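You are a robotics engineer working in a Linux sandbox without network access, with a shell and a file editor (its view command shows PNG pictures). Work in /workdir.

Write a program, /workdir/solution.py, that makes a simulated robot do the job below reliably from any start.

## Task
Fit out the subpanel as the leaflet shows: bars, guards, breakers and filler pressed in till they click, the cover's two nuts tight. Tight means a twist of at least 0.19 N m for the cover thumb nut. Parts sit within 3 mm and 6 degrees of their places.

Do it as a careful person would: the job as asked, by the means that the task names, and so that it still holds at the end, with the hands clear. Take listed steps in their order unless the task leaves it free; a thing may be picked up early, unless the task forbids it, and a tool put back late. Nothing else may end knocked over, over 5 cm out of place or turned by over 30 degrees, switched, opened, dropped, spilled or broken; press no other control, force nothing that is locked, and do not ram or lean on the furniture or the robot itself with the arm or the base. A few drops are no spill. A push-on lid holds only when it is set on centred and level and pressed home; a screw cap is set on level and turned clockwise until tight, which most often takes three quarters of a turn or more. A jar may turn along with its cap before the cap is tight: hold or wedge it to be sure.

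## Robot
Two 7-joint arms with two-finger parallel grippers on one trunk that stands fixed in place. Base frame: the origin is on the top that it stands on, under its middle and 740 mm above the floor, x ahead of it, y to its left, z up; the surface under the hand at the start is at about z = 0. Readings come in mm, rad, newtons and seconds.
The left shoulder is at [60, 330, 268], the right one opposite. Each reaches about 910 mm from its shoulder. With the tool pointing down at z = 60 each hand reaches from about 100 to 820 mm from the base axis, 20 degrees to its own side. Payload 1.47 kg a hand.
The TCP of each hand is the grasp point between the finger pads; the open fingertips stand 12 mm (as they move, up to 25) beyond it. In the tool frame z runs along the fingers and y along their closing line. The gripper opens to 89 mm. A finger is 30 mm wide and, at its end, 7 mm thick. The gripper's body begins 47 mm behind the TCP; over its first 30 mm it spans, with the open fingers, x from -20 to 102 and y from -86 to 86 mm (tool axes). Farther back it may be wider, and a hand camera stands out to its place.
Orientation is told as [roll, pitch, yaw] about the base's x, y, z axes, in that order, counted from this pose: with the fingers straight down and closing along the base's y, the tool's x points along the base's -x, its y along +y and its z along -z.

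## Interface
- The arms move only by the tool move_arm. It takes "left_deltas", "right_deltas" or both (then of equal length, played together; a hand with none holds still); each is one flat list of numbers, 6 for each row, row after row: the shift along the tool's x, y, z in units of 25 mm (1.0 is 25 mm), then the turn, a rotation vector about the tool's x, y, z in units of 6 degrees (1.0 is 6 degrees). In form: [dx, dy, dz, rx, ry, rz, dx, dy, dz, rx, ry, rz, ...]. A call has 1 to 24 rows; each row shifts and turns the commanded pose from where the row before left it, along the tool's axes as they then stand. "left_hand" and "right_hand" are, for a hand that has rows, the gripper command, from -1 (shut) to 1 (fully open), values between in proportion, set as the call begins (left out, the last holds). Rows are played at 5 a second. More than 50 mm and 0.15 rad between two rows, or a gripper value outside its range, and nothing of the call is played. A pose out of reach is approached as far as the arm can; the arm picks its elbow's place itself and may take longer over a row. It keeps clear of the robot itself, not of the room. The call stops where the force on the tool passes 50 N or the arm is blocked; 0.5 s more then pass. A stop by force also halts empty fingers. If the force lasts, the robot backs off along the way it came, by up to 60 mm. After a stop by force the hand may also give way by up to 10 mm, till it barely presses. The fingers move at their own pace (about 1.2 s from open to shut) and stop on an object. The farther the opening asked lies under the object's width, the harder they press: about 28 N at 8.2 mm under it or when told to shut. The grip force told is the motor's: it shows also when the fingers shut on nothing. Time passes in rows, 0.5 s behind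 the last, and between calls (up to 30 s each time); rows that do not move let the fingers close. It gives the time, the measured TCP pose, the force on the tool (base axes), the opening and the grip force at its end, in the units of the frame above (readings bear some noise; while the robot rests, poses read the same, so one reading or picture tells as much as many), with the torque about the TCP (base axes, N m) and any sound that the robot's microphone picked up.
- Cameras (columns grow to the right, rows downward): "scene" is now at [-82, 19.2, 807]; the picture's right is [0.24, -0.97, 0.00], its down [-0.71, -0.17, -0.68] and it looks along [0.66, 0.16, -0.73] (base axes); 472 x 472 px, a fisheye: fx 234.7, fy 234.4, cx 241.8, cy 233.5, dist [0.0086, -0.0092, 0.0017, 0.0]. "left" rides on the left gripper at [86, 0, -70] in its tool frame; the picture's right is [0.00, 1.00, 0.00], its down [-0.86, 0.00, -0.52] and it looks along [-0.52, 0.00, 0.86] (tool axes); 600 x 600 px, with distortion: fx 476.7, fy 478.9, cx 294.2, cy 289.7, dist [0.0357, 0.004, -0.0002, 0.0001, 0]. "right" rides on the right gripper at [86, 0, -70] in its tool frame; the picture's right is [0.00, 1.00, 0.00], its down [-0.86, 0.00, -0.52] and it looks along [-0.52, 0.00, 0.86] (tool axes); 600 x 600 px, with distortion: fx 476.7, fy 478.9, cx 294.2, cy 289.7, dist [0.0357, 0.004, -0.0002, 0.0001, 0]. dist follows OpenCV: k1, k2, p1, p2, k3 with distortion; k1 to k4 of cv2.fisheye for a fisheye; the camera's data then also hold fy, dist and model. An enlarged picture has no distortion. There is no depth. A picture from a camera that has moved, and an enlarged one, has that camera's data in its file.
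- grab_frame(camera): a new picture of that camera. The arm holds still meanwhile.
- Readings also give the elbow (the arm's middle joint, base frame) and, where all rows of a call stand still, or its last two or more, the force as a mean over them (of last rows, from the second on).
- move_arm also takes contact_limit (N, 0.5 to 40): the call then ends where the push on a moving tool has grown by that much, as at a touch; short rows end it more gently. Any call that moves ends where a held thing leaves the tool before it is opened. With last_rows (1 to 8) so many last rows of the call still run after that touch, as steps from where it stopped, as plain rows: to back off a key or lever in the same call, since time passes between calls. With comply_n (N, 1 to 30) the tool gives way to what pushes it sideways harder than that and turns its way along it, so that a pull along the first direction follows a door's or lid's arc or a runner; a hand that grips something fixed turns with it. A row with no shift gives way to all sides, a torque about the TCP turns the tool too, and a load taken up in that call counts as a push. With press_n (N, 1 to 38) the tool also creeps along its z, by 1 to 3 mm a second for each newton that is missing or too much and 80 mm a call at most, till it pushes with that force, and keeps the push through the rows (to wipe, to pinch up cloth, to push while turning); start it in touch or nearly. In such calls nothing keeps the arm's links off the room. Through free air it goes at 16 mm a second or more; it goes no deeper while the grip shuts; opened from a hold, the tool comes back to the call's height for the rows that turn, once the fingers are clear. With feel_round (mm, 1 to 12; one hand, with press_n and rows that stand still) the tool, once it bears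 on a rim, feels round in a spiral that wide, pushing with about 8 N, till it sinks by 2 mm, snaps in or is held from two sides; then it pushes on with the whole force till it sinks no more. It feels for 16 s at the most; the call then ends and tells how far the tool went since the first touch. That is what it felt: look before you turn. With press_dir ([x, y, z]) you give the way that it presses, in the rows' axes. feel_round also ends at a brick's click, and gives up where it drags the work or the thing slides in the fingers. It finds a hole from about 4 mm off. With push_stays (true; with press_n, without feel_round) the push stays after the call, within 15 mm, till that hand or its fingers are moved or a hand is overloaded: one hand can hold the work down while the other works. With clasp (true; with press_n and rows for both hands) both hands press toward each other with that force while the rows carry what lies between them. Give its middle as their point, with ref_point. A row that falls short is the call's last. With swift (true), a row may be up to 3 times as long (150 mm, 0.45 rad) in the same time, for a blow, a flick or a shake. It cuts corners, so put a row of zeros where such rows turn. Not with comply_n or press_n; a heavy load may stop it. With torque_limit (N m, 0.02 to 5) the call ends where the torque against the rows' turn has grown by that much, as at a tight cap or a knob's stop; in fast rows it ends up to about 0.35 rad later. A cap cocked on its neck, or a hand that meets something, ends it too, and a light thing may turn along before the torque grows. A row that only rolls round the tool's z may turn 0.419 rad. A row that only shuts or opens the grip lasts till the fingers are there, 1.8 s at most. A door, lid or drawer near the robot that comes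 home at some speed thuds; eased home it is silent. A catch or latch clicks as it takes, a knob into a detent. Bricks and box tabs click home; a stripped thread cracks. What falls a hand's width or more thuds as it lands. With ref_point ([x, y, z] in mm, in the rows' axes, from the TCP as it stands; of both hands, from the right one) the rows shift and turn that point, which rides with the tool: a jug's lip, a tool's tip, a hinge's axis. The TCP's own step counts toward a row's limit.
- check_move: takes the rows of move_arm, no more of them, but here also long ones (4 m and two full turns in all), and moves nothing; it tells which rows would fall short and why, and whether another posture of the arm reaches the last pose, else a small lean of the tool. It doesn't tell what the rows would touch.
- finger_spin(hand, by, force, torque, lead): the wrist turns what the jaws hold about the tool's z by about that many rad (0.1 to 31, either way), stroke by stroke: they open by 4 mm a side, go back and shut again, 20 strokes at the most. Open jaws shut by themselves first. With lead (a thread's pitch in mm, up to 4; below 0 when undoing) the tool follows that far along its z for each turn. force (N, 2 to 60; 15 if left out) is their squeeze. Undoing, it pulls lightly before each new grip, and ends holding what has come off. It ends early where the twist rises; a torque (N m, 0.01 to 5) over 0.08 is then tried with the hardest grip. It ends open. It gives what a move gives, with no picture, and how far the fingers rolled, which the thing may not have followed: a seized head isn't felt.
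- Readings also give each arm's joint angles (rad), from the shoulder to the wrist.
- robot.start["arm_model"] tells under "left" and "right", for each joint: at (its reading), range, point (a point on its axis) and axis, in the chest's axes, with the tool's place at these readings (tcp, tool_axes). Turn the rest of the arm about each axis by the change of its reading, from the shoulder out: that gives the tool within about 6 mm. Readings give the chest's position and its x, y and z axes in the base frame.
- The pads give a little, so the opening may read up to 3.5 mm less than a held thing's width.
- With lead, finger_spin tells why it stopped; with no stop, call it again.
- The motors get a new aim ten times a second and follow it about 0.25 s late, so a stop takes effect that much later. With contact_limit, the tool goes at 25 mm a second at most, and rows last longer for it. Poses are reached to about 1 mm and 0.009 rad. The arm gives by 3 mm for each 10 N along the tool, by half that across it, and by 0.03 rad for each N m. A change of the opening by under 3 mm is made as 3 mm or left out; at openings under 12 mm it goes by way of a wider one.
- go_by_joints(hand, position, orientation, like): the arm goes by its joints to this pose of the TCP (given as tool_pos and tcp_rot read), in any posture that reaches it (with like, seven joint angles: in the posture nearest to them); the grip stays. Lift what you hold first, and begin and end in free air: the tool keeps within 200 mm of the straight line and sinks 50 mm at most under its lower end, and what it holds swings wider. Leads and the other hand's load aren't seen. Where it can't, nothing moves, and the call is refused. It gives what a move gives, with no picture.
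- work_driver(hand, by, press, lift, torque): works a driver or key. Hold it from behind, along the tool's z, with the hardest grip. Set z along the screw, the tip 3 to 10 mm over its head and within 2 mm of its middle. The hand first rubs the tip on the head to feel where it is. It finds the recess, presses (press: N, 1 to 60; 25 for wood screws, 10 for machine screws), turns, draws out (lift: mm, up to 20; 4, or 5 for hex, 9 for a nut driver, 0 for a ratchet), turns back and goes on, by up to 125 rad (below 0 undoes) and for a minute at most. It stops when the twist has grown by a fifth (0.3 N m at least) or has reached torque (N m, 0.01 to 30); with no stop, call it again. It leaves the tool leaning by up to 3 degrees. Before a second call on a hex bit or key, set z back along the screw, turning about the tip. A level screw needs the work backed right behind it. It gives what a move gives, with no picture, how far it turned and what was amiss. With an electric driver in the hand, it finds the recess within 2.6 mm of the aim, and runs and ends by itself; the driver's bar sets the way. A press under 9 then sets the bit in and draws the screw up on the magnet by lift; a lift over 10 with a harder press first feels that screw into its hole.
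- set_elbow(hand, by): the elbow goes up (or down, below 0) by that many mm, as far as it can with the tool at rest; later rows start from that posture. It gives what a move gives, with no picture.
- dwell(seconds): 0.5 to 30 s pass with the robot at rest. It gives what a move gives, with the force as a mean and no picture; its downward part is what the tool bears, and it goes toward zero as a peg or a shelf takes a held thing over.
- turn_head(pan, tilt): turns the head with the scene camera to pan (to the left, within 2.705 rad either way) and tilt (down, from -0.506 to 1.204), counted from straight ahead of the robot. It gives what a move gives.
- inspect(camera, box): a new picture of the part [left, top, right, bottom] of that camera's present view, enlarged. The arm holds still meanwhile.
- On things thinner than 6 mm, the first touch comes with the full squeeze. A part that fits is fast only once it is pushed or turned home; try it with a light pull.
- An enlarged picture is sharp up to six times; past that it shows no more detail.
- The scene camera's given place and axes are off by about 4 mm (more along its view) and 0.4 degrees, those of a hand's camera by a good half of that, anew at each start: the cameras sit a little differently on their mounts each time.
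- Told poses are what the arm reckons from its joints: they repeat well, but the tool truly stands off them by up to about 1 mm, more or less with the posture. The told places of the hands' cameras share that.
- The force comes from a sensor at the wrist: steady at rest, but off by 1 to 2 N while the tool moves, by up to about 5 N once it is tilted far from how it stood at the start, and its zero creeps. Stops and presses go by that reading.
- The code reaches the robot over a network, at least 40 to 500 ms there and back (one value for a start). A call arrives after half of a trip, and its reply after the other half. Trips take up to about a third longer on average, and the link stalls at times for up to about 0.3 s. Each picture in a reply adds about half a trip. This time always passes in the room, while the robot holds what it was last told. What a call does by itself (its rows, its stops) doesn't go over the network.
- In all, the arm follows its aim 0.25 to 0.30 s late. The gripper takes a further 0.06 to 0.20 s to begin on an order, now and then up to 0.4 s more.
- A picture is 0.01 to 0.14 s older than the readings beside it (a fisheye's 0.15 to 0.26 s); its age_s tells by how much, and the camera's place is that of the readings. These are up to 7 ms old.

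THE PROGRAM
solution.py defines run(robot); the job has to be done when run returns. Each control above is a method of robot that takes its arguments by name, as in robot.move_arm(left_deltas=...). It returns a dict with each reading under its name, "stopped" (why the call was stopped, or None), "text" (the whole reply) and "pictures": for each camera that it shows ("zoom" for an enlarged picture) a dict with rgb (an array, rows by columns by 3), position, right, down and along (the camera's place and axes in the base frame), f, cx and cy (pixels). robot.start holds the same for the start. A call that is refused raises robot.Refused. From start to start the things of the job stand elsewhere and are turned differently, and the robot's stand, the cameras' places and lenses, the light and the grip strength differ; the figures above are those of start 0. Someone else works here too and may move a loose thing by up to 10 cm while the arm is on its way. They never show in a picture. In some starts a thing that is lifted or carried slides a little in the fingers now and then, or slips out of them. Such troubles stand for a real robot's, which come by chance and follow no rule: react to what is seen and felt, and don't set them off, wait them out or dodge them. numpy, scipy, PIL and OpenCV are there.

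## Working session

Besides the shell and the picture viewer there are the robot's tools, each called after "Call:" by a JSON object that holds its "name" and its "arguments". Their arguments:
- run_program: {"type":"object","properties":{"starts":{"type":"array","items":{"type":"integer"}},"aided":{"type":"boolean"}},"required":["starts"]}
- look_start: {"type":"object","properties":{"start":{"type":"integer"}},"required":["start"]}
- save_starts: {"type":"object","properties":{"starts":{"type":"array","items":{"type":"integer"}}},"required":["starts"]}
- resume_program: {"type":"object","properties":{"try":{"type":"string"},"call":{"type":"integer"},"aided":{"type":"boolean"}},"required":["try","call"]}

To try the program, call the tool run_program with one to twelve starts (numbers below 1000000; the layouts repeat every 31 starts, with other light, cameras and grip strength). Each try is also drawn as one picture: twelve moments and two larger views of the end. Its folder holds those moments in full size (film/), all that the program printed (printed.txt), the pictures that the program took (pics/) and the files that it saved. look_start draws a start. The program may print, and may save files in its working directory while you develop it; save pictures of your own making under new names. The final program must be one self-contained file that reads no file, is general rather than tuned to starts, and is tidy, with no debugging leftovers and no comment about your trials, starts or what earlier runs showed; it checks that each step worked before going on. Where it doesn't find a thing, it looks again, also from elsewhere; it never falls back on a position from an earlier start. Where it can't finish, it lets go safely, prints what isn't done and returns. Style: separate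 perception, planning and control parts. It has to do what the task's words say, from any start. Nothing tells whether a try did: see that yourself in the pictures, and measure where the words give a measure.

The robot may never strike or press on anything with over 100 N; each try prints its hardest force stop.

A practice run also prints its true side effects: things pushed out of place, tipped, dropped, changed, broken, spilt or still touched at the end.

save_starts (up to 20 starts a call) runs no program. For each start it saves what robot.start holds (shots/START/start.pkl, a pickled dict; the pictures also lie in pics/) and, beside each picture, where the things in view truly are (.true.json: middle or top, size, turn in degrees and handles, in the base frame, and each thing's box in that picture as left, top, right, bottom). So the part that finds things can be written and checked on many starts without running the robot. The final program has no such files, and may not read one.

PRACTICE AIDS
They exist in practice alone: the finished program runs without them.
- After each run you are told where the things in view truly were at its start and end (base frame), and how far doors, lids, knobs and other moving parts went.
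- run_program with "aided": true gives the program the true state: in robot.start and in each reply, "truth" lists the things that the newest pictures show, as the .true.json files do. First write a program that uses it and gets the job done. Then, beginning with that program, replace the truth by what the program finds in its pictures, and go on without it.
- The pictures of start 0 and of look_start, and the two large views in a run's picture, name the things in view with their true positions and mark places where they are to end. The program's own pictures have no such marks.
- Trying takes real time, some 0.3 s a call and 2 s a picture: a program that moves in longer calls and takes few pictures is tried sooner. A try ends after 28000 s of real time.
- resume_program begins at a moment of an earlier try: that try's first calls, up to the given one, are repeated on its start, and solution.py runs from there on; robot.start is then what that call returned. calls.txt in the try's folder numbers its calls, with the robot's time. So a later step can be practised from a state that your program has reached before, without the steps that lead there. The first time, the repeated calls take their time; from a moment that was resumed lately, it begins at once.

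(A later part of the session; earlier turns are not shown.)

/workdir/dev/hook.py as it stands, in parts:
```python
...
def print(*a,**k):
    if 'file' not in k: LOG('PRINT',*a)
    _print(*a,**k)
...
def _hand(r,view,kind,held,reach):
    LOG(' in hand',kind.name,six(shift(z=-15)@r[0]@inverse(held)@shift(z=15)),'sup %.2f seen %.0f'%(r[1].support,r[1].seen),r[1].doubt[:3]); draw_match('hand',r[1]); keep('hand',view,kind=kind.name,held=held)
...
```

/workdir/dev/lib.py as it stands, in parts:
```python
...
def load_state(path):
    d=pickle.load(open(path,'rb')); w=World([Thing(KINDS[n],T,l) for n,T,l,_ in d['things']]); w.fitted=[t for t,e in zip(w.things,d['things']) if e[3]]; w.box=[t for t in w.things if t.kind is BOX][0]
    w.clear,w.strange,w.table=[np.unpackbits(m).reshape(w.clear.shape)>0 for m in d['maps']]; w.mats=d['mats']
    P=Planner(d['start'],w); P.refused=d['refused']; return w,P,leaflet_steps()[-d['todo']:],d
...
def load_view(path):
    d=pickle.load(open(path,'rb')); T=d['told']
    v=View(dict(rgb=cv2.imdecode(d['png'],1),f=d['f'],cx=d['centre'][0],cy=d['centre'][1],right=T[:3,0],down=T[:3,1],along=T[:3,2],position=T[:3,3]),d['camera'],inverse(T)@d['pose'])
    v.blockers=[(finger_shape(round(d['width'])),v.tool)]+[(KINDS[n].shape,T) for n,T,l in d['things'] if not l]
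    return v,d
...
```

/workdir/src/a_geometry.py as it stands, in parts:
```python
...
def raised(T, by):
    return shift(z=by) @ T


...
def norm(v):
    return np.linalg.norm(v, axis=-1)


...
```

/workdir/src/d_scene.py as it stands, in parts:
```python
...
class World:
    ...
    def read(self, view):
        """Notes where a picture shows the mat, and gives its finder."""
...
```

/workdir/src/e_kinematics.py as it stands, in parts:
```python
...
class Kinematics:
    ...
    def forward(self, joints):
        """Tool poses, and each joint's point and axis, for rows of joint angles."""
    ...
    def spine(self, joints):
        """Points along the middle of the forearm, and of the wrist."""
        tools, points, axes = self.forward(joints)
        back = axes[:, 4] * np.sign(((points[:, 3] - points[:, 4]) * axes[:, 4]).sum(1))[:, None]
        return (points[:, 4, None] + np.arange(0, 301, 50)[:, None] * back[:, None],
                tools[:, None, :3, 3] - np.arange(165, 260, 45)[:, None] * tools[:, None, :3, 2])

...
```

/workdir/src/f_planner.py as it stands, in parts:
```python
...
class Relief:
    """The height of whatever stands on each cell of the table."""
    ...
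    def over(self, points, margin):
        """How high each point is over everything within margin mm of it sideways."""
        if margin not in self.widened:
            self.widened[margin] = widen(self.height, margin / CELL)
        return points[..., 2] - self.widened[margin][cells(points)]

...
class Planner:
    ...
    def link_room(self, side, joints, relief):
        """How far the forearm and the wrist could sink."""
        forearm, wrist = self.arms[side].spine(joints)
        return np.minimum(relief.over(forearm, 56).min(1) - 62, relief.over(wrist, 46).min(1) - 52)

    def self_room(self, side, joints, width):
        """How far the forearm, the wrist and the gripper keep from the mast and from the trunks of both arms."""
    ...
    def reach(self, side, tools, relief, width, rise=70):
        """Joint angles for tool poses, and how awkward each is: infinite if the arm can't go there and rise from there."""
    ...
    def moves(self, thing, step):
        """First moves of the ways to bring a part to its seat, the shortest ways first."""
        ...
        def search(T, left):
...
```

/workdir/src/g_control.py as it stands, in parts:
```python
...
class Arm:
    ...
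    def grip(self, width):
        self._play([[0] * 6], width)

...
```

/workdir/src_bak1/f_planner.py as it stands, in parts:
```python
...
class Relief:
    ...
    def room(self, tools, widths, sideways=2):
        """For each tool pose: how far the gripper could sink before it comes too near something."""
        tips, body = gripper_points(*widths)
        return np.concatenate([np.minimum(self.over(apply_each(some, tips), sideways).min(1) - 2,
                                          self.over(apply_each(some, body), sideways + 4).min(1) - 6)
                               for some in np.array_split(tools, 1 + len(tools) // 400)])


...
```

```bash
cd /workdir && cat > dev/lg.sh <<'EOF'
#!/bin/bash
sed 's/stopped in row \([0-9]*\) (left hand): the force on the tool changed.*/TOUCH/; s/move_arm l //; s/  */ /g; s/left_hand/h/; s/contact_limit/cl/; s/array//g; s/ M \[[^]]*\]//; s/hardest press of base, trunk or arm so far/press/; s/(left hand)//; s/; the command.*//' runs/$1/log.txt
EOF
L(){ dev/lg.sh 029_start$1; }; for s in 38 40 41; do L $s | grep -B9 -m1 "was blocked" | grep -v "pregrasp\|'h'" | cut -c1-190; echo; done; L 41 | grep -A14 Traceback | tail -9 | cut -c1-150;  L 41 | grep -B8 -m1 "part has moved" | cut -c1-150
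```

```text
[138 274s 951] {'cl': 8} p [334.2 457.8 49.2] F [-0.1 -0.1 0.4] w 30.0 
[141 277s 959] {'cl': 8} p [333. 458. 30.6] F [-0.2 -0.3 0.1] w 30.0 
[148 291s 1008] {'cl': 8} p [464.1 444.2 66. ] F [ 0.3 -0.4 -1. ] w 16.0 
[149 291s 1010] in hand neutral bar [-0.18 0.31 -0.47 -0.13 -0.27 0.11] sup 0.76 seen 66 [0.1 0.08 0.26]
[150 293s 1016] {'cl': 8} p [464.4 444.5 60.3] F [ 0.2 -0.3 -1.2] w 16.0 {'the left forearm leant on something, up to 4 N': ''} 
[151 295s 1024] {'cl': 3} p [465.1 440.4 64.2] F [ 0.4 -0.5 -1.2] w 16.0 {'the left forearm leant on something, up to 58 N': '', 'press': '58 N'} stopped in row 7 : the arm was blocked (fore

[148 348s 1176] STEP neutral bar
[153 362s 1211] MISS [-1.9 1. -0.6] F [-0.3 0.8 -0.2] 
[155 362s 1213] MOVE neutral bar left from [292.32 670.49 6.5 ] r1 rest 2 lean -7>83 w 16/30 to [362.19 659.84 50. ]
[159 372s 1239] {'cl': 8} p [291.8 674.2 49.6] F [ 0.3 0.8 -0.1] w 30.1 
[162 376s 1251] {'cl': 8} p [292.2 674.6 31.1] F [0.2 0.7 0. ] w 30.1 
[168 389s 1297] {'cl': 8} p [337. 661.7 79.6] F [ 0.2 -2.9 -0.6] w 16.0 {'the left forearm leant on something, up to 12 N': ''} stopped in row 15 : the arm was blocked

[412 707s 2301] MOVE red breaker left from [ 95.61 484.14 12. ] r1 rest 0 lean -0>90 w 42/56 to [360. 700. 0.]
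[419 724s 2329] {'cl': 8} p [111. 461.1 56.9] F [0.4 0.2 0. ] w 55.1 
[422 727s 2338] {'cl': 8} p [111. 461.5 35.3] F [ 1.1 0.5 -0.1] w 55.1 
[425 731s 2353] REFUSED go_by_joints it found no way there; nothing moved {'position': ([294.17, 815.72, 190.71]), 'like': ([-0.92, 0.02, -0.27, 2.36, 1.98, 0.44, -0.5 ])} [([-0.37, -0.62, -
[429 739s 2382] REFUSED go_by_joints it found no way there; nothing moved {'position': ([341.68, 710.58, 154. ]), 'like': ([-1.47, 0.67, 0.01, 1.9 , 1.21, 1.79, -2.61])} [([ 0.55, -0.55, -1.
[433 748s 2413] {'cl': 8} p [342.8 712.9 108.8] F [0.5 0.5 0.4] w 42.2 {'the left wrist leant on something, up to 32 N': ''} stopped in row 12 : the arm was blocked

 ~~~~~~~~~~~~~~~~~^^^^^^
 File "solution.py", line 2160, in g
 r=f(*a,**k); after(r,*a,**k); return r
 File "solution.py", line 1815, in review
 merit, seen = max([finder.rate(kind, thing.pose)] + [(found[0] - 0.02, found[1])] * bool(found), key=first)
 ~~~~~^^^
TypeError: 'NoneType' object is not subscriptable

[94 212s 756] STEP neutral bar
[76 185s 675] {'cl': 3} p [258.7 818.1 63.6] F [-0.1 0.4 1.6] w 15.9 
[77 186s 679] {'h': -0.33} p [258.7 818.1 63.6] F [-0.2 0.3 1.8] w 30.0 
[78 188s 682] STEP ground bar
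[80 188s 691] MOVE ground bar left from [280. 812. 36.] r2 rest 0 lean 60>-30 w 13/27 to [248. 812. 0.]
[87 203s 721] {'cl': 8} p [273.3 788.4 108.5] F [ 0.1 -0.2 -0.7] w 30.0 
[88 203s 724] pregrasp ground bar [ 2.5 -1. 0.06 -0.03 0.03 -2.25] sup 0.16 seen 45
[88 203s 724] pregrasp ground bar [ 9.79 -2.6 -0.04 0.02 -0. -7.03] sup 0.19 seen 40
[88 203s 725] pregrasp ground bar [ 0.53 1.06 0.15 -0.02 0.02 0.06] sup 0.15 seen 27
[88 203s 725] PRINT ground bar: the part has moved
```

```bash
cd /workdir && export OMP_NUM_THREADS=1 OPENBLAS_NUM_THREADS=1 && cat > /tmp/t_c.py <<'EOF'
import sys,re; sys.path.insert(0,'/workdir/dev')
from lib import *
for run in sorted(glob.glob('runs/029_*')):
    L=open(run+'/log.txt').read().split('\n'); seen=0
    for i,l in enumerate(L):
        m=re.search(r'^\[(\d+) .*MOVE.* lean \S+>(-?\d+) ',l)
        if not m or abs(int(m.group(2)))<72: continue
        j=next((k for k in range(i+1,len(L)) if 'STEP' in L[k]),len(L)); seg='\n'.join(L[i:j]); lean_=re.findall(r'the left (\w+) leant on something, up to (\d+)',seg)
        ks=[f for f in sorted(glob.glob(run+'/k*_hand.pkl')) if int(m.group(1))<int(f[-13:-9])<=int(re.match(r'\[(\d+)',L[min(j,len(L)-2)]).group(1))]
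        if not ks and not lean_: continue
        seen+=1
        if seen>3: break
        sf=[f for f in sorted(glob.glob(run+'/s0*.pkl')) if int(f[-8:-4])<=int(m.group(1))][-1]; w,P,steps,d=load_state(sf)
        at=np.array(re.search(r'from \[([^\]]*)',l).group(1).split(),float); th=min(w.things,key=lambda t:norm(t.middle-at))
        if ks: T=raised(load_view(ks[0])[0].tool,-12)
        else:
            mv=next(P.moves(th,steps[0])); T=mv.goal@mv.grip.tool
        rel=Relief(w,th); q,c=P.reach('left',T,rel,30); tools,pts,ax=P.arms['left'].forward(q); fa,wr=P.arms['left'].spine(q)
        print(run[-2:],m.group(1),'lean',m.group(2),'z %.0f'%T[2,3],'q',q[0],'z5 %.0f z7 %.0f'%(fa[0,0,2],wr[0,-1,2]),'ax5z %.2f ax6z %.2f'%(ax[0,4,2],ax[0,5,2]),'room %.0f'%P.link_room('left',q,rel)[0],'under %.0f'%(fa[0,:3,2]-rel.over(fa[0,:3],90)).max(),lean_[-1:],flush=True)
EOF
python3 /tmp/t_c.py; python3 - <<'EOF'
import sys; sys.path.insert(0,'/workdir/dev')
from lib import *
w,P,_,d=load_state('states/L3.pkl'); K=P.arms['left']; t,p,a=K.forward(np.array([0,0,0,0,0,0,0.])); print(p[0].round(),a[0].round(1),t[0,:3,3].round(),K.low,K.high)
EOF
```

```text
31 74 lean 83 z 58 q [-1.57  1.11  0.01  1.3   1.09  1.8  -2.49] z5 150 z7 91 ax5z 0.74 ax6z -0.60 room 27 under 0 []
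31 151 lean 75 z 49 q [-0.9   0.74 -0.02  1.92 -2.04  1.04  2.71] z5 180 z7 116 ax5z 0.89 ax6z 0.40 room 16 under 66 []
31 444 lean 75 z 42 q [-1.02  1.16  0.01  1.17  1.39  1.36 -2.31] z5 156 z7 109 ax5z 0.69 ax6z -0.71 room 9 under 24 []
33 60 lean 75 z 43 q [-1.89 -1.28  2.42  2.56  0.67 -1.08  0.93] z5 63 z7 110 ax5z 0.63 ax6z 0.77 room 1 under 83 []
33 140 lean 83 z 52 q [-0.59  0.91  0.01  1.7   1.22  1.61 -2.63] z5 151 z7 86 ax5z 0.86 ax6z -0.48 room 22 under 24 []
35 58 lean 83 z 58 q [-1.66  1.15  0.01  1.22  1.23  1.7  -2.42] z5 147 z7 92 ax5z 0.72 ax6z -0.66 room 28 under 14 []
35 715 lean 83 z 66 q [-1.76  1.05  0.01  1.38  1.14  1.75 -2.5 ] z5 158 z7 99 ax5z 0.76 ax6z -0.59 room 35 under 14 []
36 119 lean 83 z 53 q [-0.39  0.69 -0.01  2.14 -1.92  1.32  2.85] z5 158 z7 86 ax5z 0.95 ax6z 0.29 room 5 under 66 []
36 634 lean 83 z 66 q [-0.94  1.16  0.    1.17  0.97  1.94 -2.49] z5 159 z7 100 ax5z 0.69 ax6z -0.60 room 36 under 14 []
37 63 lean 83 z 58 q [-1.41  0.93  0.01  1.64  1.41  1.5  -2.57] z5 155 z7 92 ax5z 0.84 ax6z -0.54 room 28 under 18 []
37 203 lean 75 z 54 q [-1.6   0.81  0.01  1.78  1.19  1.49 -2.61] z5 181 z7 120 ax5z 0.85 ax6z -0.49 room 39 under 19 []
37 397 lean 83 z 36 q [-0.77  0.2   0.    2.45  0.28  0.47  1.62] z5 280 z7 289 ax5z 0.88 ax6z -0.13 room 123 under 92 []
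38 132 lean 83 z 53 q [ 1.02 -1.83 -2.43  2.8  -0.71 -0.81 -1.7 ] z5 94 z7 86 ax5z -0.00 ax6z -0.98 room 18 under 14 [('forearm', '8')]
38 169 lean 83 z 53 q [ 1.02 -1.83 -2.43  2.81 -0.71 -0.82 -1.7 ] z5 94 z7 86 ax5z -0.00 ax6z -0.98 room 18 under 14 [('forearm', '5')]
38 204 lean 83 z 54 q [ 1.02 -1.83 -2.42  2.81 -0.69 -0.81 -1.71] z5 97 z7 87 ax5z -0.01 ax6z -0.98 room 20 under 14 [('forearm', '5')]
39 72 lean 83 z 54 q [-0.77  1.06  0.01  1.41  1.08  1.77 -2.55] z5 148 z7 87 ax5z 0.78 ax6z -0.56 room 23 under 0 []
40 64 lean 83 z 58 q [ 0.97  0.81 -0.01  1.88 -1.35  1.53  2.7 ] z5 158 z7 91 ax5z 0.90 ax6z 0.43 room 28 under 4 []
40 155 lean 83 z 35 q [-1.    0.24  0.    2.36  0.13  0.66  0.51] z5 288 z7 287 ax5z 0.85 ax6z -0.07 room 146 under 24 [('forearm', '12')]
40 186 lean 83 z 35 q [-1.    0.24  0.    2.36  0.13  0.66  0.52] z5 288 z7 288 ax5z 0.85 ax6z -0.07 room 147 under 24 [('forearm', '56')]
41 56 lean 90 z 66 q [-1.67  0.99  0.01  1.6   1.25  1.75 -2.62] z5 132 z7 66 ax5z 0.85 ax6z -0.50 room 14 under 0 []
41 96 lean 83 z 54 q [ 0.42 -0.87 -2.23  2.7   2.16  0.93  2.66] z5 153 z7 87 ax5z 0.78 ax6z 0.46 room 5 under 24 []
41 412 lean 90 z 39 q [-0.25 -0.26 -0.75  2.91  2.74 -0.46  1.55] z5 286 z7 294 ax5z 0.90 ax6z -0.00 room 152 under 83 [('wrist', '10')]
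42 57 lean 83 z 59 q [-1.23  1.26  0.    1.    0.98  1.99 -2.44] z5 148 z7 92 ax5z 0.64 ax6z -0.64 room 28 under 0 []
42 134 lean 75 z 49 q [ 0.37 -1.49 -2.27  2.64 -0.78 -0.47 -1.23] z5 88 z7 115 ax5z 0.38 ax6z -0.91 room 2 under 24 [('forearm', '29')]
43 178 lean 83 z 54 q [ 0.68 -1.59 -2.11  2.6  -0.14  0.33 -1.97] z5 115 z7 86 ax5z 0.25 ax6z -0.91 room 4 under 24 []
44 59 lean 83 z 59 q [-0.97  1.01  0.    1.47  0.91  1.87 -2.63] z5 156 z7 92 ax5z 0.79 ax6z -0.48 room 28 under 0 []
[[  60.  330.  268.]
 [  60.  330.  268.]
 [  60.  330.  561.]
 [ 113.  330.  561.]
 [  35.  330.  903.]
 [  35.  330.  903.]
 [ -41.  330. 1000.]] [[ 0.  0. -1.]
 [-0.  1.  0.]
 [-0.  0. -1.]
 [-0.  1.  0.]
 [-0.  0. -1.]
 [ 0.  1. -0.]
 [ 0. -0. -1.]] [ -41.  330. 1150.] [-2.99 -1.96 -2.99  0.01 -2.99 -1.6  -2.99] [2.99 2.   2.99 3.1  2.99 3.05 2.99]
```

```bash
cd /workdir && export OMP_NUM_THREADS=1 OPENBLAS_NUM_THREADS=1 && cat > /tmp/t_r.py <<'EOF'
import sys,re; sys.path.insert(0,'/workdir/dev')
from lib import *
w,P,_,d=load_state('states/L3.pkl'); out=[]; seen=set()
for run in sorted(glob.glob('runs/029_*')):
    for l in open(run+'/log.txt'):
        if 'REFUSED' in l:
            a=[np.array(eval('['+x+']')) for x in re.findall(r'array\(\[([^\]]*)\]',l)]
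            if len(a)!=3: continue
            key=(run,)+tuple(np.round(np.r_[a[1],a[2]]*2))
            if key in seen: continue
            seen.add(key); side=min(P.arms,key=lambda s:norm(P.arms[s].forward(a[1])[0][0,:3,3]-a[0])); out.append((run[-2:],re.match(r'\[(\d+)',l).group(1),side,a[2],a[1]))
print(len(out)); pickle.dump(out,open('/tmp/ref.pkl','wb')); np.set_printoptions(precision=1)
for r,n,side,a,b in out[:44]:
    q=np.linspace(a,b,15); T=P.arms[side].forward(q)[0][:,:3,3]; room=P.self_room(side,q,60)
    print(r,n,side[0],*['%.1f'%v for v in a],'>',*['%.1f'%v for v in b],'| z%.0f>%.0f dip %.0f room %.0f/%.0f/%.0f'%(T[0,2],T[-1,2],min(T[0,2],T[-1,2])-T[:,2].min(),room[0],room.min(),room[-1]))
EOF
python3 /tmp/t_r.py; grep -c go_by runs/029_start39/calls.txt
```

```text
101
31 253 l -0.2 -0.4 -0.5 2.7 1.9 -0.4 -2.0 > -0.7 -0.2 -0.2 2.5 0.8 0.4 -2.4 | z180>194 dip 0 room 147/147/191
31 276 l -0.2 -0.4 -0.5 2.7 1.9 -0.4 -1.9 > -0.7 -0.2 -0.2 2.5 0.8 0.4 -2.2 | z177>196 dip 0 room 145/145/189
31 322 l -0.2 -0.4 -0.5 2.7 1.9 -0.4 -1.8 > -0.8 -0.2 -0.2 2.5 0.6 0.5 -1.9 | z171>169 dip 0 room 139/139/187
31 346 l -0.3 -0.4 -0.4 2.7 1.5 -0.2 -0.6 > -0.8 -0.2 -0.1 2.6 0.3 0.4 0.7 | z217>166 dip 0 room 156/156/175
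31 349 l 1.0 -0.6 -1.6 2.1 2.3 -0.8 -1.4 > -1.0 -0.1 0.1 2.5 -0.2 0.7 1.3 | z169>120 dip 0 room 255/183/183
31 552 l -1.2 0.3 -0.1 2.0 0.4 1.1 0.8 > -1.6 0.6 -0.0 1.8 0.9 1.6 -2.5 | z123>122 dip 16 room 259/259/271
33 184 l -0.2 0.0 0.1 2.2 0.0 0.6 -0.9 > 0.1 0.1 -0.0 2.7 0.1 -0.8 -0.0 | z215>191 dip 9 room 243/136/136
33 218 l 0.1 0.1 -0.0 2.7 0.1 -0.8 -0.0 > -0.1 0.1 -0.0 2.4 0.9 0.4 -1.4 | z188>85 dip 1 room 136/136/207
33 221 l -0.2 0.5 -0.2 2.0 -2.3 -0.6 1.6 > -0.3 0.2 -0.0 2.2 1.3 1.1 -2.3 | z83>185 dip 0 room 265/237/237
35 110 l -0.3 0.3 -0.2 1.6 1.1 0.5 2.1 > 0.3 -0.3 -0.4 2.3 2.1 -0.5 2.0 | z399>301 dip 0 room 279/233/233
35 113 l -1.6 -0.9 1.1 2.5 1.5 0.6 3.1 > 0.6 -0.6 -0.6 2.7 2.8 -1.0 1.9 | z295>169 dip 0 room 146/17/17
35 137 l -0.3 0.3 -0.2 1.5 1.1 0.5 -1.0 > 0.2 -0.2 -0.4 2.2 2.1 -0.5 -1.2 | z407>305 dip 0 room 279/234/234
35 140 l -0.8 -0.5 0.4 2.6 0.5 0.0 0.6 > 0.6 -0.6 -0.6 2.7 2.8 -1.0 -1.3 | z305>169 dip 0 room 142/17/17
35 181 l 0.8 -0.6 -0.6 2.6 1.9 -0.5 -2.2 > 0.7 -0.2 -0.2 2.2 0.7 0.4 -1.4 | z255>364 dip 0 room 174/174/240
35 184 l 2.6 -1.2 -1.1 1.7 1.7 -1.2 -3.0 > 0.6 0.0 0.0 2.0 0.0 1.0 -0.9 | z362>255 dip 0 room 274/233/246
35 208 l 0.8 -0.5 -0.5 2.5 2.0 -0.5 -2.0 > 0.7 -0.2 -0.2 2.2 0.8 0.4 -0.8 | z258>359 dip 0 room 176/176/240
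35 211 l 2.4 -0.7 -1.4 1.7 2.3 -0.8 -2.7 > 0.6 0.0 0.0 2.0 0.0 1.0 -0.1 | z359>255 dip 0 room 276/248/250
35 235 l 0.8 -0.5 -0.5 2.6 1.9 -0.6 -2.5 > 0.7 -0.2 -0.2 2.2 0.8 0.4 -2.5 | z254>359 dip 0 room 174/174/240
35 261 l 2.4 -0.7 -1.4 1.7 2.3 -0.8 -2.8 > 0.6 0.0 0.0 2.0 0.0 1.0 -0.2 | z362>255 dip 0 room 276/246/248
35 286 l 0.7 -0.4 -0.4 2.5 1.6 -0.3 -1.9 > 0.5 -0.1 -0.1 2.3 0.5 0.5 -1.0 | z296>237 dip 0 room 187/187/227
35 289 l 2.5 -0.9 -1.4 1.8 2.1 -1.1 -3.0 > 0.4 0.1 0.0 2.2 -0.0 0.9 -0.6 | z234>156 dip 0 room 273/241/241
35 316 l 0.6 -0.1 -0.1 2.2 0.7 0.5 -0.4 > 0.6 -0.4 -0.4 2.5 2.0 -0.4 -0.9 | z341>273 dip 0 room 246/189/189
35 319 l -0.2 -0.6 0.2 2.8 0.6 0.0 0.5 > 0.6 -0.6 -0.6 2.7 2.8 -1.0 -1.3 | z276>169 dip 0 room 109/17/17
35 360 l 0.5 0.0 0.1 2.2 0.1 0.6 -0.1 > 0.6 0.1 0.0 2.8 0.4 -0.8 -0.1 | z212>185 dip 10 room 241/132/132
35 528 l -0.8 -0.0 -0.1 2.5 1.2 0.5 1.2 > -1.1 0.2 -0.0 2.3 1.1 1.1 -2.4 | z125>123 dip 5 room 187/187/230
35 548 l -0.8 -0.0 -0.1 2.5 1.2 0.5 1.2 > -1.1 0.3 -0.0 2.1 0.9 1.3 -2.5 | z125>127 dip 2 room 187/187/254
35 568 l -0.8 -0.0 -0.1 2.5 1.2 0.5 1.2 > -1.1 0.1 -0.0 2.5 1.3 0.9 -2.4 | z125>122 dip 5 room 187/187/201
35 588 l -0.9 -0.0 -0.0 2.5 1.2 0.5 1.2 > -1.1 0.5 -0.0 1.9 0.7 1.5 -2.5 | z125>125 dip 0 room 187/187/269
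35 927 l 0.5 -0.1 -0.2 2.1 0.7 0.5 2.0 > 0.5 -0.4 -0.4 2.3 1.8 -0.4 1.9 | z377>400 dip 0 room 253/233/233
35 930 l -0.3 -0.4 0.2 2.5 0.9 -0.1 2.8 > 0.5 -0.6 -0.6 2.4 2.8 -1.2 1.7 | z401>248 dip 0 room 186/58/58
36 386 l -0.7 0.0 -0.0 2.5 1.3 0.4 1.2 > -1.0 0.5 -0.0 1.8 0.8 1.4 -2.5 | z121>119 dip 0 room 195/195/271
36 762 l -0.9 0.1 0.1 2.2 -0.7 0.4 2.4 > -1.1 -0.2 0.5 2.5 -2.0 -0.4 2.4 | z195>207 dip 0 room 239/171/171
36 765 l 0.1 -0.4 -0.6 2.8 -0.7 -0.0 1.1 > -1.2 -0.4 0.8 2.6 -2.8 -0.9 2.4 | z206>139 dip 0 room 129/35/35
37 95 l -0.8 0.2 -0.1 2.2 -2.0 0.3 2.3 > -0.8 0.5 0.0 1.7 -0.8 1.1 -1.1 | z152>119 dip 0 room 240/240/274
37 119 l -0.4 0.1 -0.2 2.1 1.1 0.3 -1.6 > 0.3 -0.3 -0.5 2.6 2.2 -0.5 -1.4 | z266>173 dip 0 room 255/158/158
37 122 l -0.9 -0.6 0.5 3.0 0.6 0.2 0.3 > 0.6 -0.5 -0.6 2.8 2.7 -0.8 -1.3 | z173>119 dip 0 room 61/18/18
37 149 l -0.4 0.1 -0.2 2.1 1.1 0.3 1.5 > 0.3 -0.3 -0.5 2.6 2.2 -0.5 1.8 | z261>173 dip 0 room 254/158/158
37 152 l -1.3 -0.8 0.9 2.9 1.2 0.5 3.0 > 0.6 -0.5 -0.6 2.8 2.7 -0.8 1.9 | z170>119 dip 0 room 62/18/18
37 176 l -0.6 0.3 -0.1 1.9 0.7 0.5 -1.7 > 0.0 -0.2 -0.4 2.4 1.9 -0.3 -1.5 | z225>246 dip 0 room 267/212/212
37 179 l -0.6 -0.2 0.2 2.6 1.1 -0.1 -0.7 > 0.2 -0.3 -0.5 2.5 2.2 -0.5 -1.4 | z243>183 dip 0 room 167/164/164
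37 182 l -1.2 -0.7 0.8 2.9 0.9 0.3 0.1 > 0.5 -0.5 -0.6 2.8 2.8 -0.9 -1.3 | z180>128 dip 0 room 64/20/20
37 407 l -0.7 -0.1 -0.1 2.4 0.1 0.9 1.8 > -1.3 0.7 0.0 1.6 1.1 1.8 -2.4 | z170>193 dip 23 room 220/220/278
37 475 l -0.9 0.3 -0.0 2.0 0.1 1.3 0.1 > -1.3 0.4 -0.0 2.1 1.4 1.2 -2.5 | z120>120 dip 16 room 261/248/248
37 546 l -0.2 -0.6 -0.5 2.8 2.8 -0.9 1.7 > -0.9 0.1 -0.3 2.2 2.0 0.4 -0.4 | z144>219 dip 0 room 9/9/240
138
```

```bash
cd /workdir; wc -l src/*.py dev/*.py; cat src/a_geometry.py src/b_models.py
```

```text
   176 src/a_geometry.py
   211 src/b_models.py
   184 src/c_matching.py
   417 src/d_scene.py
    76 src/e_kinematics.py
   414 src/f_planner.py
   195 src/g_control.py
   175 src/h_scout.py
   167 src/i_handling.py
    91 src/j_job.py
    49 dev/base.py
     8 dev/build.py
    12 dev/carry.py
    13 dev/data.py
    10 dev/dev_list.py
    12 dev/dev_list2.py
    32 dev/dimfit.py
     7 dev/ed.py
    41 dev/exp1.py
    37 dev/exp10.py
    22 dev/exp2.py
    19 dev/exp3.py
    28 dev/exp4.py
    33 dev/exp5.py
    18 dev/exp6.py
    13 dev/exp7.py
    33 dev/exp8.py
    35 dev/exp9.py
   134 dev/hook.py
     1 dev/ids.py
    42 dev/kin.py
    84 dev/lib.py
   183 dev/mock.py
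    21 dev/mont.py
     2 dev/pic.py
    67 dev/sweep.py
    30 dev/t_detect.py
    11 dev/t_hand.py
    16 dev/t_leaf.py
    23 dev/t_plan.py
    21 dev/t_why.py
    13 dev/tri.py
    59 dev/x_ctl.py
  3235 total
import functools
import itertools
import math
from collections import Counter, namedtuple

import cv2
import numpy as np
from scipy.spatial import ConvexHull
from scipy.spatial.transform import Rotation

# =============================================================================
# Geometry: millimetres and radians; a pose is a 4 x 4 matrix
# =============================================================================

X, Y, Z = np.eye(3)
DEG = math.pi / 180


def pose(position=(0, 0, 0), rotation=np.eye(3)):
    T = np.eye(4)
    T[:3, :3], T[:3, 3] = rotation, position
    return T


def shift(x=0.0, y=0.0, z=0.0):
    return pose((x, y, z))


def turn(axis, angle):
    return pose(rotation=Rotation.from_rotvec(np.multiply(axis, angle)).as_matrix())


def flat(x, y, yaw):
    c, s = math.cos(yaw), math.sin(yaw)
    return np.array([[c, -s, 0, x], [s, c, 0, y], [0, 0, 1, 0], [0, 0, 0, 1]])


def nudge(v):
    """The pose of a shift and a rotation vector, six numbers."""
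    return pose(v[:3], Rotation.from_rotvec(v[3:6]).as_matrix())


def inverse(T):
    return pose(-T[:3, :3].T @ T[:3, 3], T[:3, :3].T)


def apply(T, points):
    return np.asarray(points, float) @ T[:3, :3].T + T[:3, 3]


def apply_each(poses, points):
    """The points under each of several poses."""
    return points @ poses[:, :3, :3].transpose(0, 2, 1) + poses[:, None, :3, 3]


def raised(T, by):
    return shift(z=by) @ T


def rotvec(T):
    return Rotation.from_matrix(T[:3, :3]).as_rotvec()


def norm(v):
    return np.linalg.norm(v, axis=-1)


def unit(v):
    return v / np.maximum(norm(v), 1e-9)[..., None]


def wrap(angle):
    return (angle + math.pi) % (2 * math.pi) - math.pi


def heading(v):
    return math.atan2(v[1], v[0])


def block(x, y, z, bevel=0.0):
    """Corners of a block given by three ranges, with all its edges bevelled."""
    spans = np.sort(np.array([x, y, z], float), axis=1)
    middle, half = spans.mean(1), np.diff(spans)[:, 0] / 2
    signs = np.array(list(itertools.product((-1, 1), repeat=3)))
    if not bevel:
        return middle + signs * half
    return np.vstack([middle + signs * (half - bevel * (1 - axis)) for axis in np.eye(3)])


def extrude(axis, span, outline):
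    """Corners of a prism along x (0) or y (1); the outline is in the other of them and z."""
    return np.array([(a, b, z) if axis == 0 else (b, a, z) for a in span for b, z in outline], float)


def lathe(x, y, outline, sides=16):
    """Corners of an upright round body; the outline is in radius and height."""
    angles = np.arange(sides) * 2 * math.pi / sides
    return np.array([(x + r * math.cos(a), y + r * math.sin(a), z) for r, z in outline for a in angles])


def surface(solids, spacing):
    """Points spread over these solids' faces, their corners among them."""
    points = list(solids)
    for a, b, c in np.vstack([solid[ConvexHull(solid).simplices] for solid in solids]):
        count = math.ceil(1.5 * max(norm(b - a), norm(c - a), norm(c - b)) / spacing)
        weights = np.mgrid[:count + 1, :count + 1].reshape(2, -1).T / count
        points.append(a + weights[weights.sum(1) <= 1] @ [b - a, c - a])
    points = np.vstack(points)
    return points[np.unique(np.floor(points / spacing), axis=0, return_index=True)[1]]


class Shape:
    """A union of convex solids, with its edges cut into short pieces for matching."""

    def __init__(self, solids, piece=8.0, marks=()):
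        self.solids = [np.asarray(s, float) for s in solids]
        faces = [self._faces(s) for s in self.solids]
        most = max(map(len, faces))
        self.faces = np.array([np.vstack([f, np.repeat(f[:1], most - len(f), 0)]) for f in faces])
        self.corners = np.vstack(self.solids)
        self.low, self.high = self.corners.min(0), self.corners.max(0)
        edges = [e for s, f in zip(self.solids, faces) for e in self._edges(s, f)]
        edges += [(np.array(a, float), np.array(b, float), n, n) for a, b, n in marks]
        pieces = []
        for number, (a, b, n1, n2) in enumerate(edges):
            count = math.ceil(norm(b - a) / piece)
            for k in range(count):
                pieces.append((a + (b - a) * (k + 0.5) / count, (b - a) / (2 * count), n1, n2, [number] * 3))
        pieces = np.array(pieces)
        middle, _, n1, n2, _ = pieces.transpose(1, 0, 2)
        seam = (self.holds(middle + 0.2 * (n1 - n2)) | self.holds(middle + 0.2 * (n2 - n1))) & ~self.holds(middle + 0.2 * (n1 + n2))
        self.middle, self.half, self.normal1, self.normal2, self.edge = pieces[~seam | (norm(n1 - n2) < 1e-6)].transpose(1, 0, 2)
        bend = (self.normal1 * self.normal2).sum(1)
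        self.smooth = (bend > math.cos(25 * DEG)) & (bend < 0.9999)

    @staticmethod
    def _faces(corners):
        equations = ConvexHull(corners).equations
        return equations[np.unique(equations.round(4), axis=0, return_index=True)[1]]

    @staticmethod
    def _edges(corners, faces):
        on = np.abs(corners @ faces[:, :3].T + faces[:, 3]) < 1e-3
        for i, j in zip(*np.nonzero(np.triu(on.T.astype(int) @ on, 1) >= 2)):
            ends = corners[on[:, i] & on[:, j]]
            along = ends @ np.cross(faces[i, :3], faces[j, :3])
            a, b = ends[along.argmin()], ends[along.argmax()]
            if norm(b - a) > 1.7:
                yield a, b, faces[i, :3], faces[j, :3]

    def holds(self, points, grow=0.0):
        """Which points lie in the shape."""
        inside = np.zeros(points.shape[:-1], bool)
        for faces in self.faces:
            inside |= (points @ faces[:, :3].T + faces[:, 3] < grow).all(-1)
        return inside

    def hides(self, eye, points, grow=-0.15):
        """Which points lie in or behind the shape, seen from the eye (both in its frame)."""
        hidden = np.zeros(len(points), bool)
        for faces in self.faces:
            depth = faces[:, :3] @ eye + faces[:, 3] - grow
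            slope = (points - eye) @ faces[:, :3].T
            cross = -depth / np.where(np.abs(slope) < 1e-9, 1e-9, slope)
            enter = np.where(slope <= -1e-9, cross, 0).max(1)
            leave = np.where(slope > -1e-9, cross, 1).min(1)
            hidden |= np.maximum(enter, 0) < np.minimum(leave, 1)
        return hidden

    def visible(self, eye):
        """Indices of the edge pieces that are seen from the eye."""
        sight = unit(eye - self.middle)
        front1, front2 = (sight * self.normal1).sum(1) > 0, (sight * self.normal2).sum(1) > 0
        index = np.nonzero(np.where(self.smooth, front1 ^ front2, front1 | front2))[0]
        return index[~self.hides(eye, self.middle[index])]



# =============================================================================
# Models: the subpanel, its parts, the leaflet's steps and the gripper.
# The box's x runs to the robot's right and its y away from the robot.
# =============================================================================

SIDES = (-1, 1)


def span(half, middle=0.0):
    return middle - half, middle + half


def ring(middle, radius, normal, sides=10):
    """The rim of a hole, as lines drawn on a face."""
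    spoke = radius * np.roll(normal, 1)
    points = [middle + apply(turn(normal, 2 * math.pi * k / sides), spoke) for k in range(sides)]
    return [(points[k - 1], points[k], normal) for k in range(sides)]


class Kind:
    """A sort of thing: how it looks, how it can lie, and between which faces it can be pinched.

    painted: (paint, solid) pairs.
    ups: those of its axes that can point up when it lies still; so many of the first are the usual ones.
    repeat: how often it looks the same in a full turn about its z.
    pinches: (axis, block): the block's two faces across that axis take the fingers.
    flips: axes about which half a turn leaves its outline nearly the same.
    """

    def __init__(self, name, painted, ups=(Z,), usual=1, repeat=1, pinches=(), flips=(), marks=(), piece=6.0):
        self.name, self.usual, self.repeat, self.pinches = name, usual, repeat, pinches
        self.paints = [paint for paint, _ in painted]
        self.shape = Shape([solid for _, solid in painted], piece, marks)
        self.middle = (self.shape.low + self.shape.high) / 2
        self.radius = norm(self.shape.corners - self.middle).max()
        self.twins = [turn(Z, 2 * math.pi * k / repeat) for k in range(repeat)]
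        self.flips = [pose(self.middle) @ turn(axis, math.pi) @ pose(-self.middle) for axis in flips]
        self.rests = [self._rest(up) for up in ups]

    def _rest(self, up):
        T = turn(X, math.pi) if up[2] < 0 else turn(np.cross(up, Z), math.pi / 2)
        middle = apply(T, self.middle)
        return shift(-middle[0], -middle[1], -apply(T, self.shape.corners)[:, 2].min()) @ T

    def rest_of(self, T):
        """The number of the rest that a thing in this pose is nearest to."""
        return int(np.argmax([max((T @ twin)[2, :3] @ rest[2, :3] for twin in self.twins) for rest in self.rests]))


def breaker(name, half, body, handle, button=False):
    foot = [(-half, 14), (half, 14)] + [(s * (half - inset), z) for s in SIDES for inset, z in ((0, 2.5), (2.3, 0))]
    casing, nose = block(span(half), span(36), (14, 44), 1.2), block(span(half), span(21), (44, 64), 1.2)
    lever = block(span(half - 3), (-2, 7), (64, 73), 1.2)
    painted = [(body, extrude(1, (-36, 13.8), foot)), (body, extrude(1, (18.2, 36), foot)),
               (body, casing), (body, nose), (handle, lever)]
    if button:
        painted.append(("button", block(span(5), (9.5, 17.5), (64, 67), 0.6)))
    whole = block(span(half), span(36), (0, 44))
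    pinches = [(1, whole), (1, nose), (0, whole), (0, block(span(half), span(21), (0, 64))),
               (2, block(span(half - 2), (-21, -2), (0, 64)))]
    return Kind(name, painted, (Z, X, -X, Y, -Y), 3, 1, pinches, [Z])


def bar(name, screws, paint):
    body, places = block(span(7 * screws + 1), span(6.5), (0, 16), 1.2), 14 * np.arange(screws) - 7 * (screws - 1)
    heads = [lathe(x, 0, [(3.9, 16), (3.9, 16.9)], 10) for x in places]
    holes = [line for x in places for s in SIDES for line in ring((x, s * 6.5, 8), 2.1, s * Y, 8)]
    return Kind(name, [(paint, solid) for solid in [body] + heads], (Z, Y, X, -Z), 2, 2, [(axis, body) for axis in range(3)], [X], holes)


def tray(x, y, inner, floor, top, wall, lead, deep):
    """A holder on its pedestal: four walls, each with a sloping lead-in."""
    def section(middle, half, s):
        return [(middle + s * (half + out), z) for out, z in ((0, floor), (wall, floor), (wall, top), (lead, top), (0, top - deep))]
    solids = [block(span(inner[0] + wall, x), span(inner[1] + wall, y), (4, floor), 1)]
    for s in SIDES:
        solids += [extrude(0, span(inner[0], x), section(y, inner[1], s)),
                   extrude(1, span(inner[1] + wall, y), section(x, inner[0], s))]
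    return solids


def bay(number):
    return (number - 4.5) * 25.4


RIM, PLATE = 66.0, 4.0  # the height of the box, and the thickness of its cover
HOLDERS, LUGS, STUDS = [(35, -66), (-60, 66)], [(30, 66), (75, 66)], [(116, 56), (-116, -70)]


def box():
    solids = [block(span(131), span(91), (0, 4))]
    for s in SIDES:
        solids += [block(span(135), (s * 91, s * 95), (0, RIM + 0.3)), block((s * 131, s * 135), span(91), (0, RIM + 0.3)),
                   block((s * 135, s * 157), span(11), (0, 3))]
    solids += tray(0, 0, (101.9, 36.6), 19, 30, 5, 2, 3)
    solids += [extrude(1, span(36.6), [(bay(k + 0.5) + dx, z) for dx, z in ((-2.45, 19), (2.45, 19), (0, 21.6))]) for k in range(2, 8)]
    solids += [extrude(0, span(7, bay(k)), [(14.75, 19), (17.25, 19), (17.25, 28), (16, 31), (14.75, 28)]) for k in range(1, 9)]
    for (x, y), half in zip(HOLDERS, (36.5, 50.5)):
        solids += tray(x, y, (half, 7), 37, 41, 3.5, 1.8, 2)
    for x, y in LUGS:
        solids += [block(span(12, x), span(12, y), (4, 39), 1),
                   np.vstack([block(span(a, x), span(b, y), (39, top)) for a, b, top in ((7, 5, 51), (5, 7, 51), (5, 5, 53))])]
    for x, y in STUDS:
        solids += [lathe(x, y, [(7, 4), (7, RIM)]), lathe(x, y, [(3, RIM), (3, 82), (2, 83)])]
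    return Kind("box", [("steel", solid) for solid in solids], piece=7.93)


def cover():
    plate = [block(span(137), (s * 22.2, s * 97), (0, PLATE)) for s in SIDES]
    plate += [block((s * 103, s * 137), span(22.2), (0, PLATE)) for s in SIDES]
    handle = block(span(28), (-50, -38), (PLATE - 2, 22), 2)
    marks = [line for x, y in STUDS for line in ring((x, y, PLATE), 4, Z, 12)]
    return Kind("cover", [("grey", solid) for solid in plate] + [("dark", handle)], pinches=[(1, handle)], marks=marks, piece=9.0)


def guard():
    walls = [block(span(11), (s * 7.4, s * 11), (0, 15)) for s in SIDES] + [block((s * 7.4, s * 11), span(7.4), (0, 15)) for s in SIDES]
    painted = [("yellow", solid) for solid in walls + [block(span(11), span(11), (15, 19), 0.9)]]
    return Kind("guard", painted, (Z, X, -Z), 1, 4, [(axis, block(span(11), span(11), (0, 19))) for axis in (0, 1)], piece=5.0)


def nut():
    painted = [("brass", lathe(0, 0, [(12, 4.5), (12, 14)], 24)), ("brass", lathe(0, 0, [(7.7, 0), (7.7, 4.5)], 20))]
    pinches = [(1, block(span(4), span(12), (4.5, 14))), (2, block(span(6), span(6), (0, 14)))]
    return Kind("nut", painted, (Z, X, -Z), 1, 24, pinches, marks=ring((0, 0, 0), 4, -Z) + ring((0, 0, 14), 4, Z))


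def filler():
    plug, handle = block(span(10.5), span(21.6), (0, 6)), block(span(6), span(16), (8, 18), 1.2)
    painted = [("dark", plug), ("dark", block(span(12), span(26), (6, 8))), ("dark", handle)]
    return Kind("filler", painted, (Z, X, -Z), 1, 2, [(0, handle), (1, handle), (1, block(span(12), span(26), (3, 11)))], piece=5.0)


BOX, COVER, GUARD, NUT, FILLER = box(), cover(), guard(), nut(), filler()
GROUND_BAR, NEUTRAL_BAR = BARS = bar("ground bar", 5, "brass"), bar("neutral bar", 7, "silver")
MAIN = breaker("main breaker", 25, "dark", "white")
BLUE = breaker("blue breaker", 12, "dark", "blue")
RED = breaker("red breaker", 12, "grey", "red")
FAULT = breaker("ground fault breaker", 12, "white", "dark", button=True)
SLIM_BREAKERS = [BLUE, RED, FAULT]  # these differ in little but their colours
LEAFLET = Kind("leaflet", [("white", extrude(0, span(210), [(-96, 0), (-93, 0), (10, 265), (13, 265)])),
                           ("grey", block(span(210), (-92, 96), (0, 3)))], piece=20.0)
COLUMN = Kind("arm's foot", [("white", lathe(0, 0, [(64, 0), (64, 12)])), ("white", lathe(0, 0, [(50, 12), (50, 330)])),
                             ("white", block((-112, -50), span(22), (15, 70)))], piece=50.0)
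MAST = Kind("mast", [("grey", lathe(0, 0, [(51, 0), (51, 50)])), ("dark", block((-70, 78), span(27), (50, 130))),
                     ("dark", np.vstack([lathe(-5, 0, [(24, 130)]), lathe(-85, 0, [(24, 850)])]))], piece=100.0)
PARTS = [GROUND_BAR, NEUTRAL_BAR, GUARD, MAIN, BLUE, RED, FAULT, NUT, FILLER]

WIDEST = 89.0
CAMERA = pose((86, 0, -70), turn(Y, -0.5434)[:3, :3] @ turn(Z, math.pi / 2)[:3, :3])  # in the tool's frame
PAD = 15.5  # half the width of a finger


def fingertip(width):
    """How far the fingertips stand beyond the TCP at this opening."""
    return math.sqrt(55 ** 2 - (width / 2 - 8.9) ** 2) - 29.5


def fingers(width):
    tip, inner = fingertip(width), width / 2
    solids = []
    for s in SIDES:
        solids += [block(span(PAD), (s * inner, s * (inner + 7)), (tip - 42, tip)),
                   block(span(8.5), (s * (inner + 7), s * (inner + 13)), (tip - 46, tip - 10))]
    return solids


def hand(width):
    """The gripper behind its fingers, with its camera."""
    tip, inner = fingertip(width), width / 2
    link = [(inner + 5, tip - 42), (inner + 16, tip - 42), (inner + 38, tip - 65), (inner + 48, tip - 76), (inner + 36, tip - 86), (inner, tip - 70)]
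    camera = block((73, 117), span(14), (-100, -62))
    return [extrude(0, span(12), [(s * y, z) for y, z in link]) for s in SIDES] + [
        np.vstack([block(span(22), span(50), (-60, -47)), block(span(38), span(45), (-150, -130))]),
        block((-58, -32), span(16), (-120, -82)), camera, np.vstack([block((80, 95), span(8), (-100, -85)), block((30, 40), span(8), (-135, -120))])]


def about_pads(T):
    """A motion about the middle of the pads, in the tool's frame."""
    return shift(z=15) @ T @ shift(z=-15)


def hanging(position, yaw, lean=0.0):
    """A tool pose with the camera toward yaw; lean tips the fingers toward the camera's side."""
    return pose(position) @ turn(Z, yaw) @ turn(X, math.pi) @ turn(Y, lean)


Grip = namedtuple("Grip", "tool width")  # the tool's pose in the thing's frame, and the thing's width there
Step = namedtuple("Step", "name kind seat grips")


def from_above(width, tip, places, yaws=(0, math.pi)):
    """Grips with the fingertips at this height of a part, which leave them room at its seat."""
    return [Grip(hanging((x, y, tip + fingertip(width)), yaw), width) for x, y in places for yaw in yaws]


def leaflet_steps():
    along_bar = from_above(13, 6, [(x, 0) for x in (0, -10, 10, -20, 20)])
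    by_handle = from_above(9, 65, [(0, 2.5)])
    steps = [Step(kind.name, kind, shift(*at, 37), along_bar) for kind, at in zip(BARS, HOLDERS)]
    steps += [Step(f"{which} guard", GUARD, shift(*at, 39), from_above(22, 5, [(0, 0)], (math.pi / 2, -math.pi / 2)))
              for which, at in zip(("left", "right"), LUGS)]
    steps += [Step(MAIN.name, MAIN, shift(bay(1.5), 0, 19), by_handle)]
    steps += [Step(f"{kind.name} in bay {n}", kind, shift(bay(n), 0, 19), by_handle) for kind, n in ((BLUE, 3), (BLUE, 6), (RED, 4), (RED, 5))]
    steps += [Step(FAULT.name, FAULT, shift(bay(7), 0, 19), from_above(42, 46, [(5, 0)]))]
    steps += [Step(COVER.name, COVER, shift(z=RIM), from_above(12, 6.5, [(0, -44)]))]
    steps += [Step(f"{which} nut", NUT, shift(*at, RIM + PLATE), from_above(24, 3.5, [(0, 0)], np.arange(4) * math.pi / 2))
              for which, at in zip(("far", "near"), STUDS)]
    return steps + [Step(FILLER.name, FILLER, shift(bay(8), 0, RIM), from_above(32, 9.5, [(4.5, 0)]))]
```

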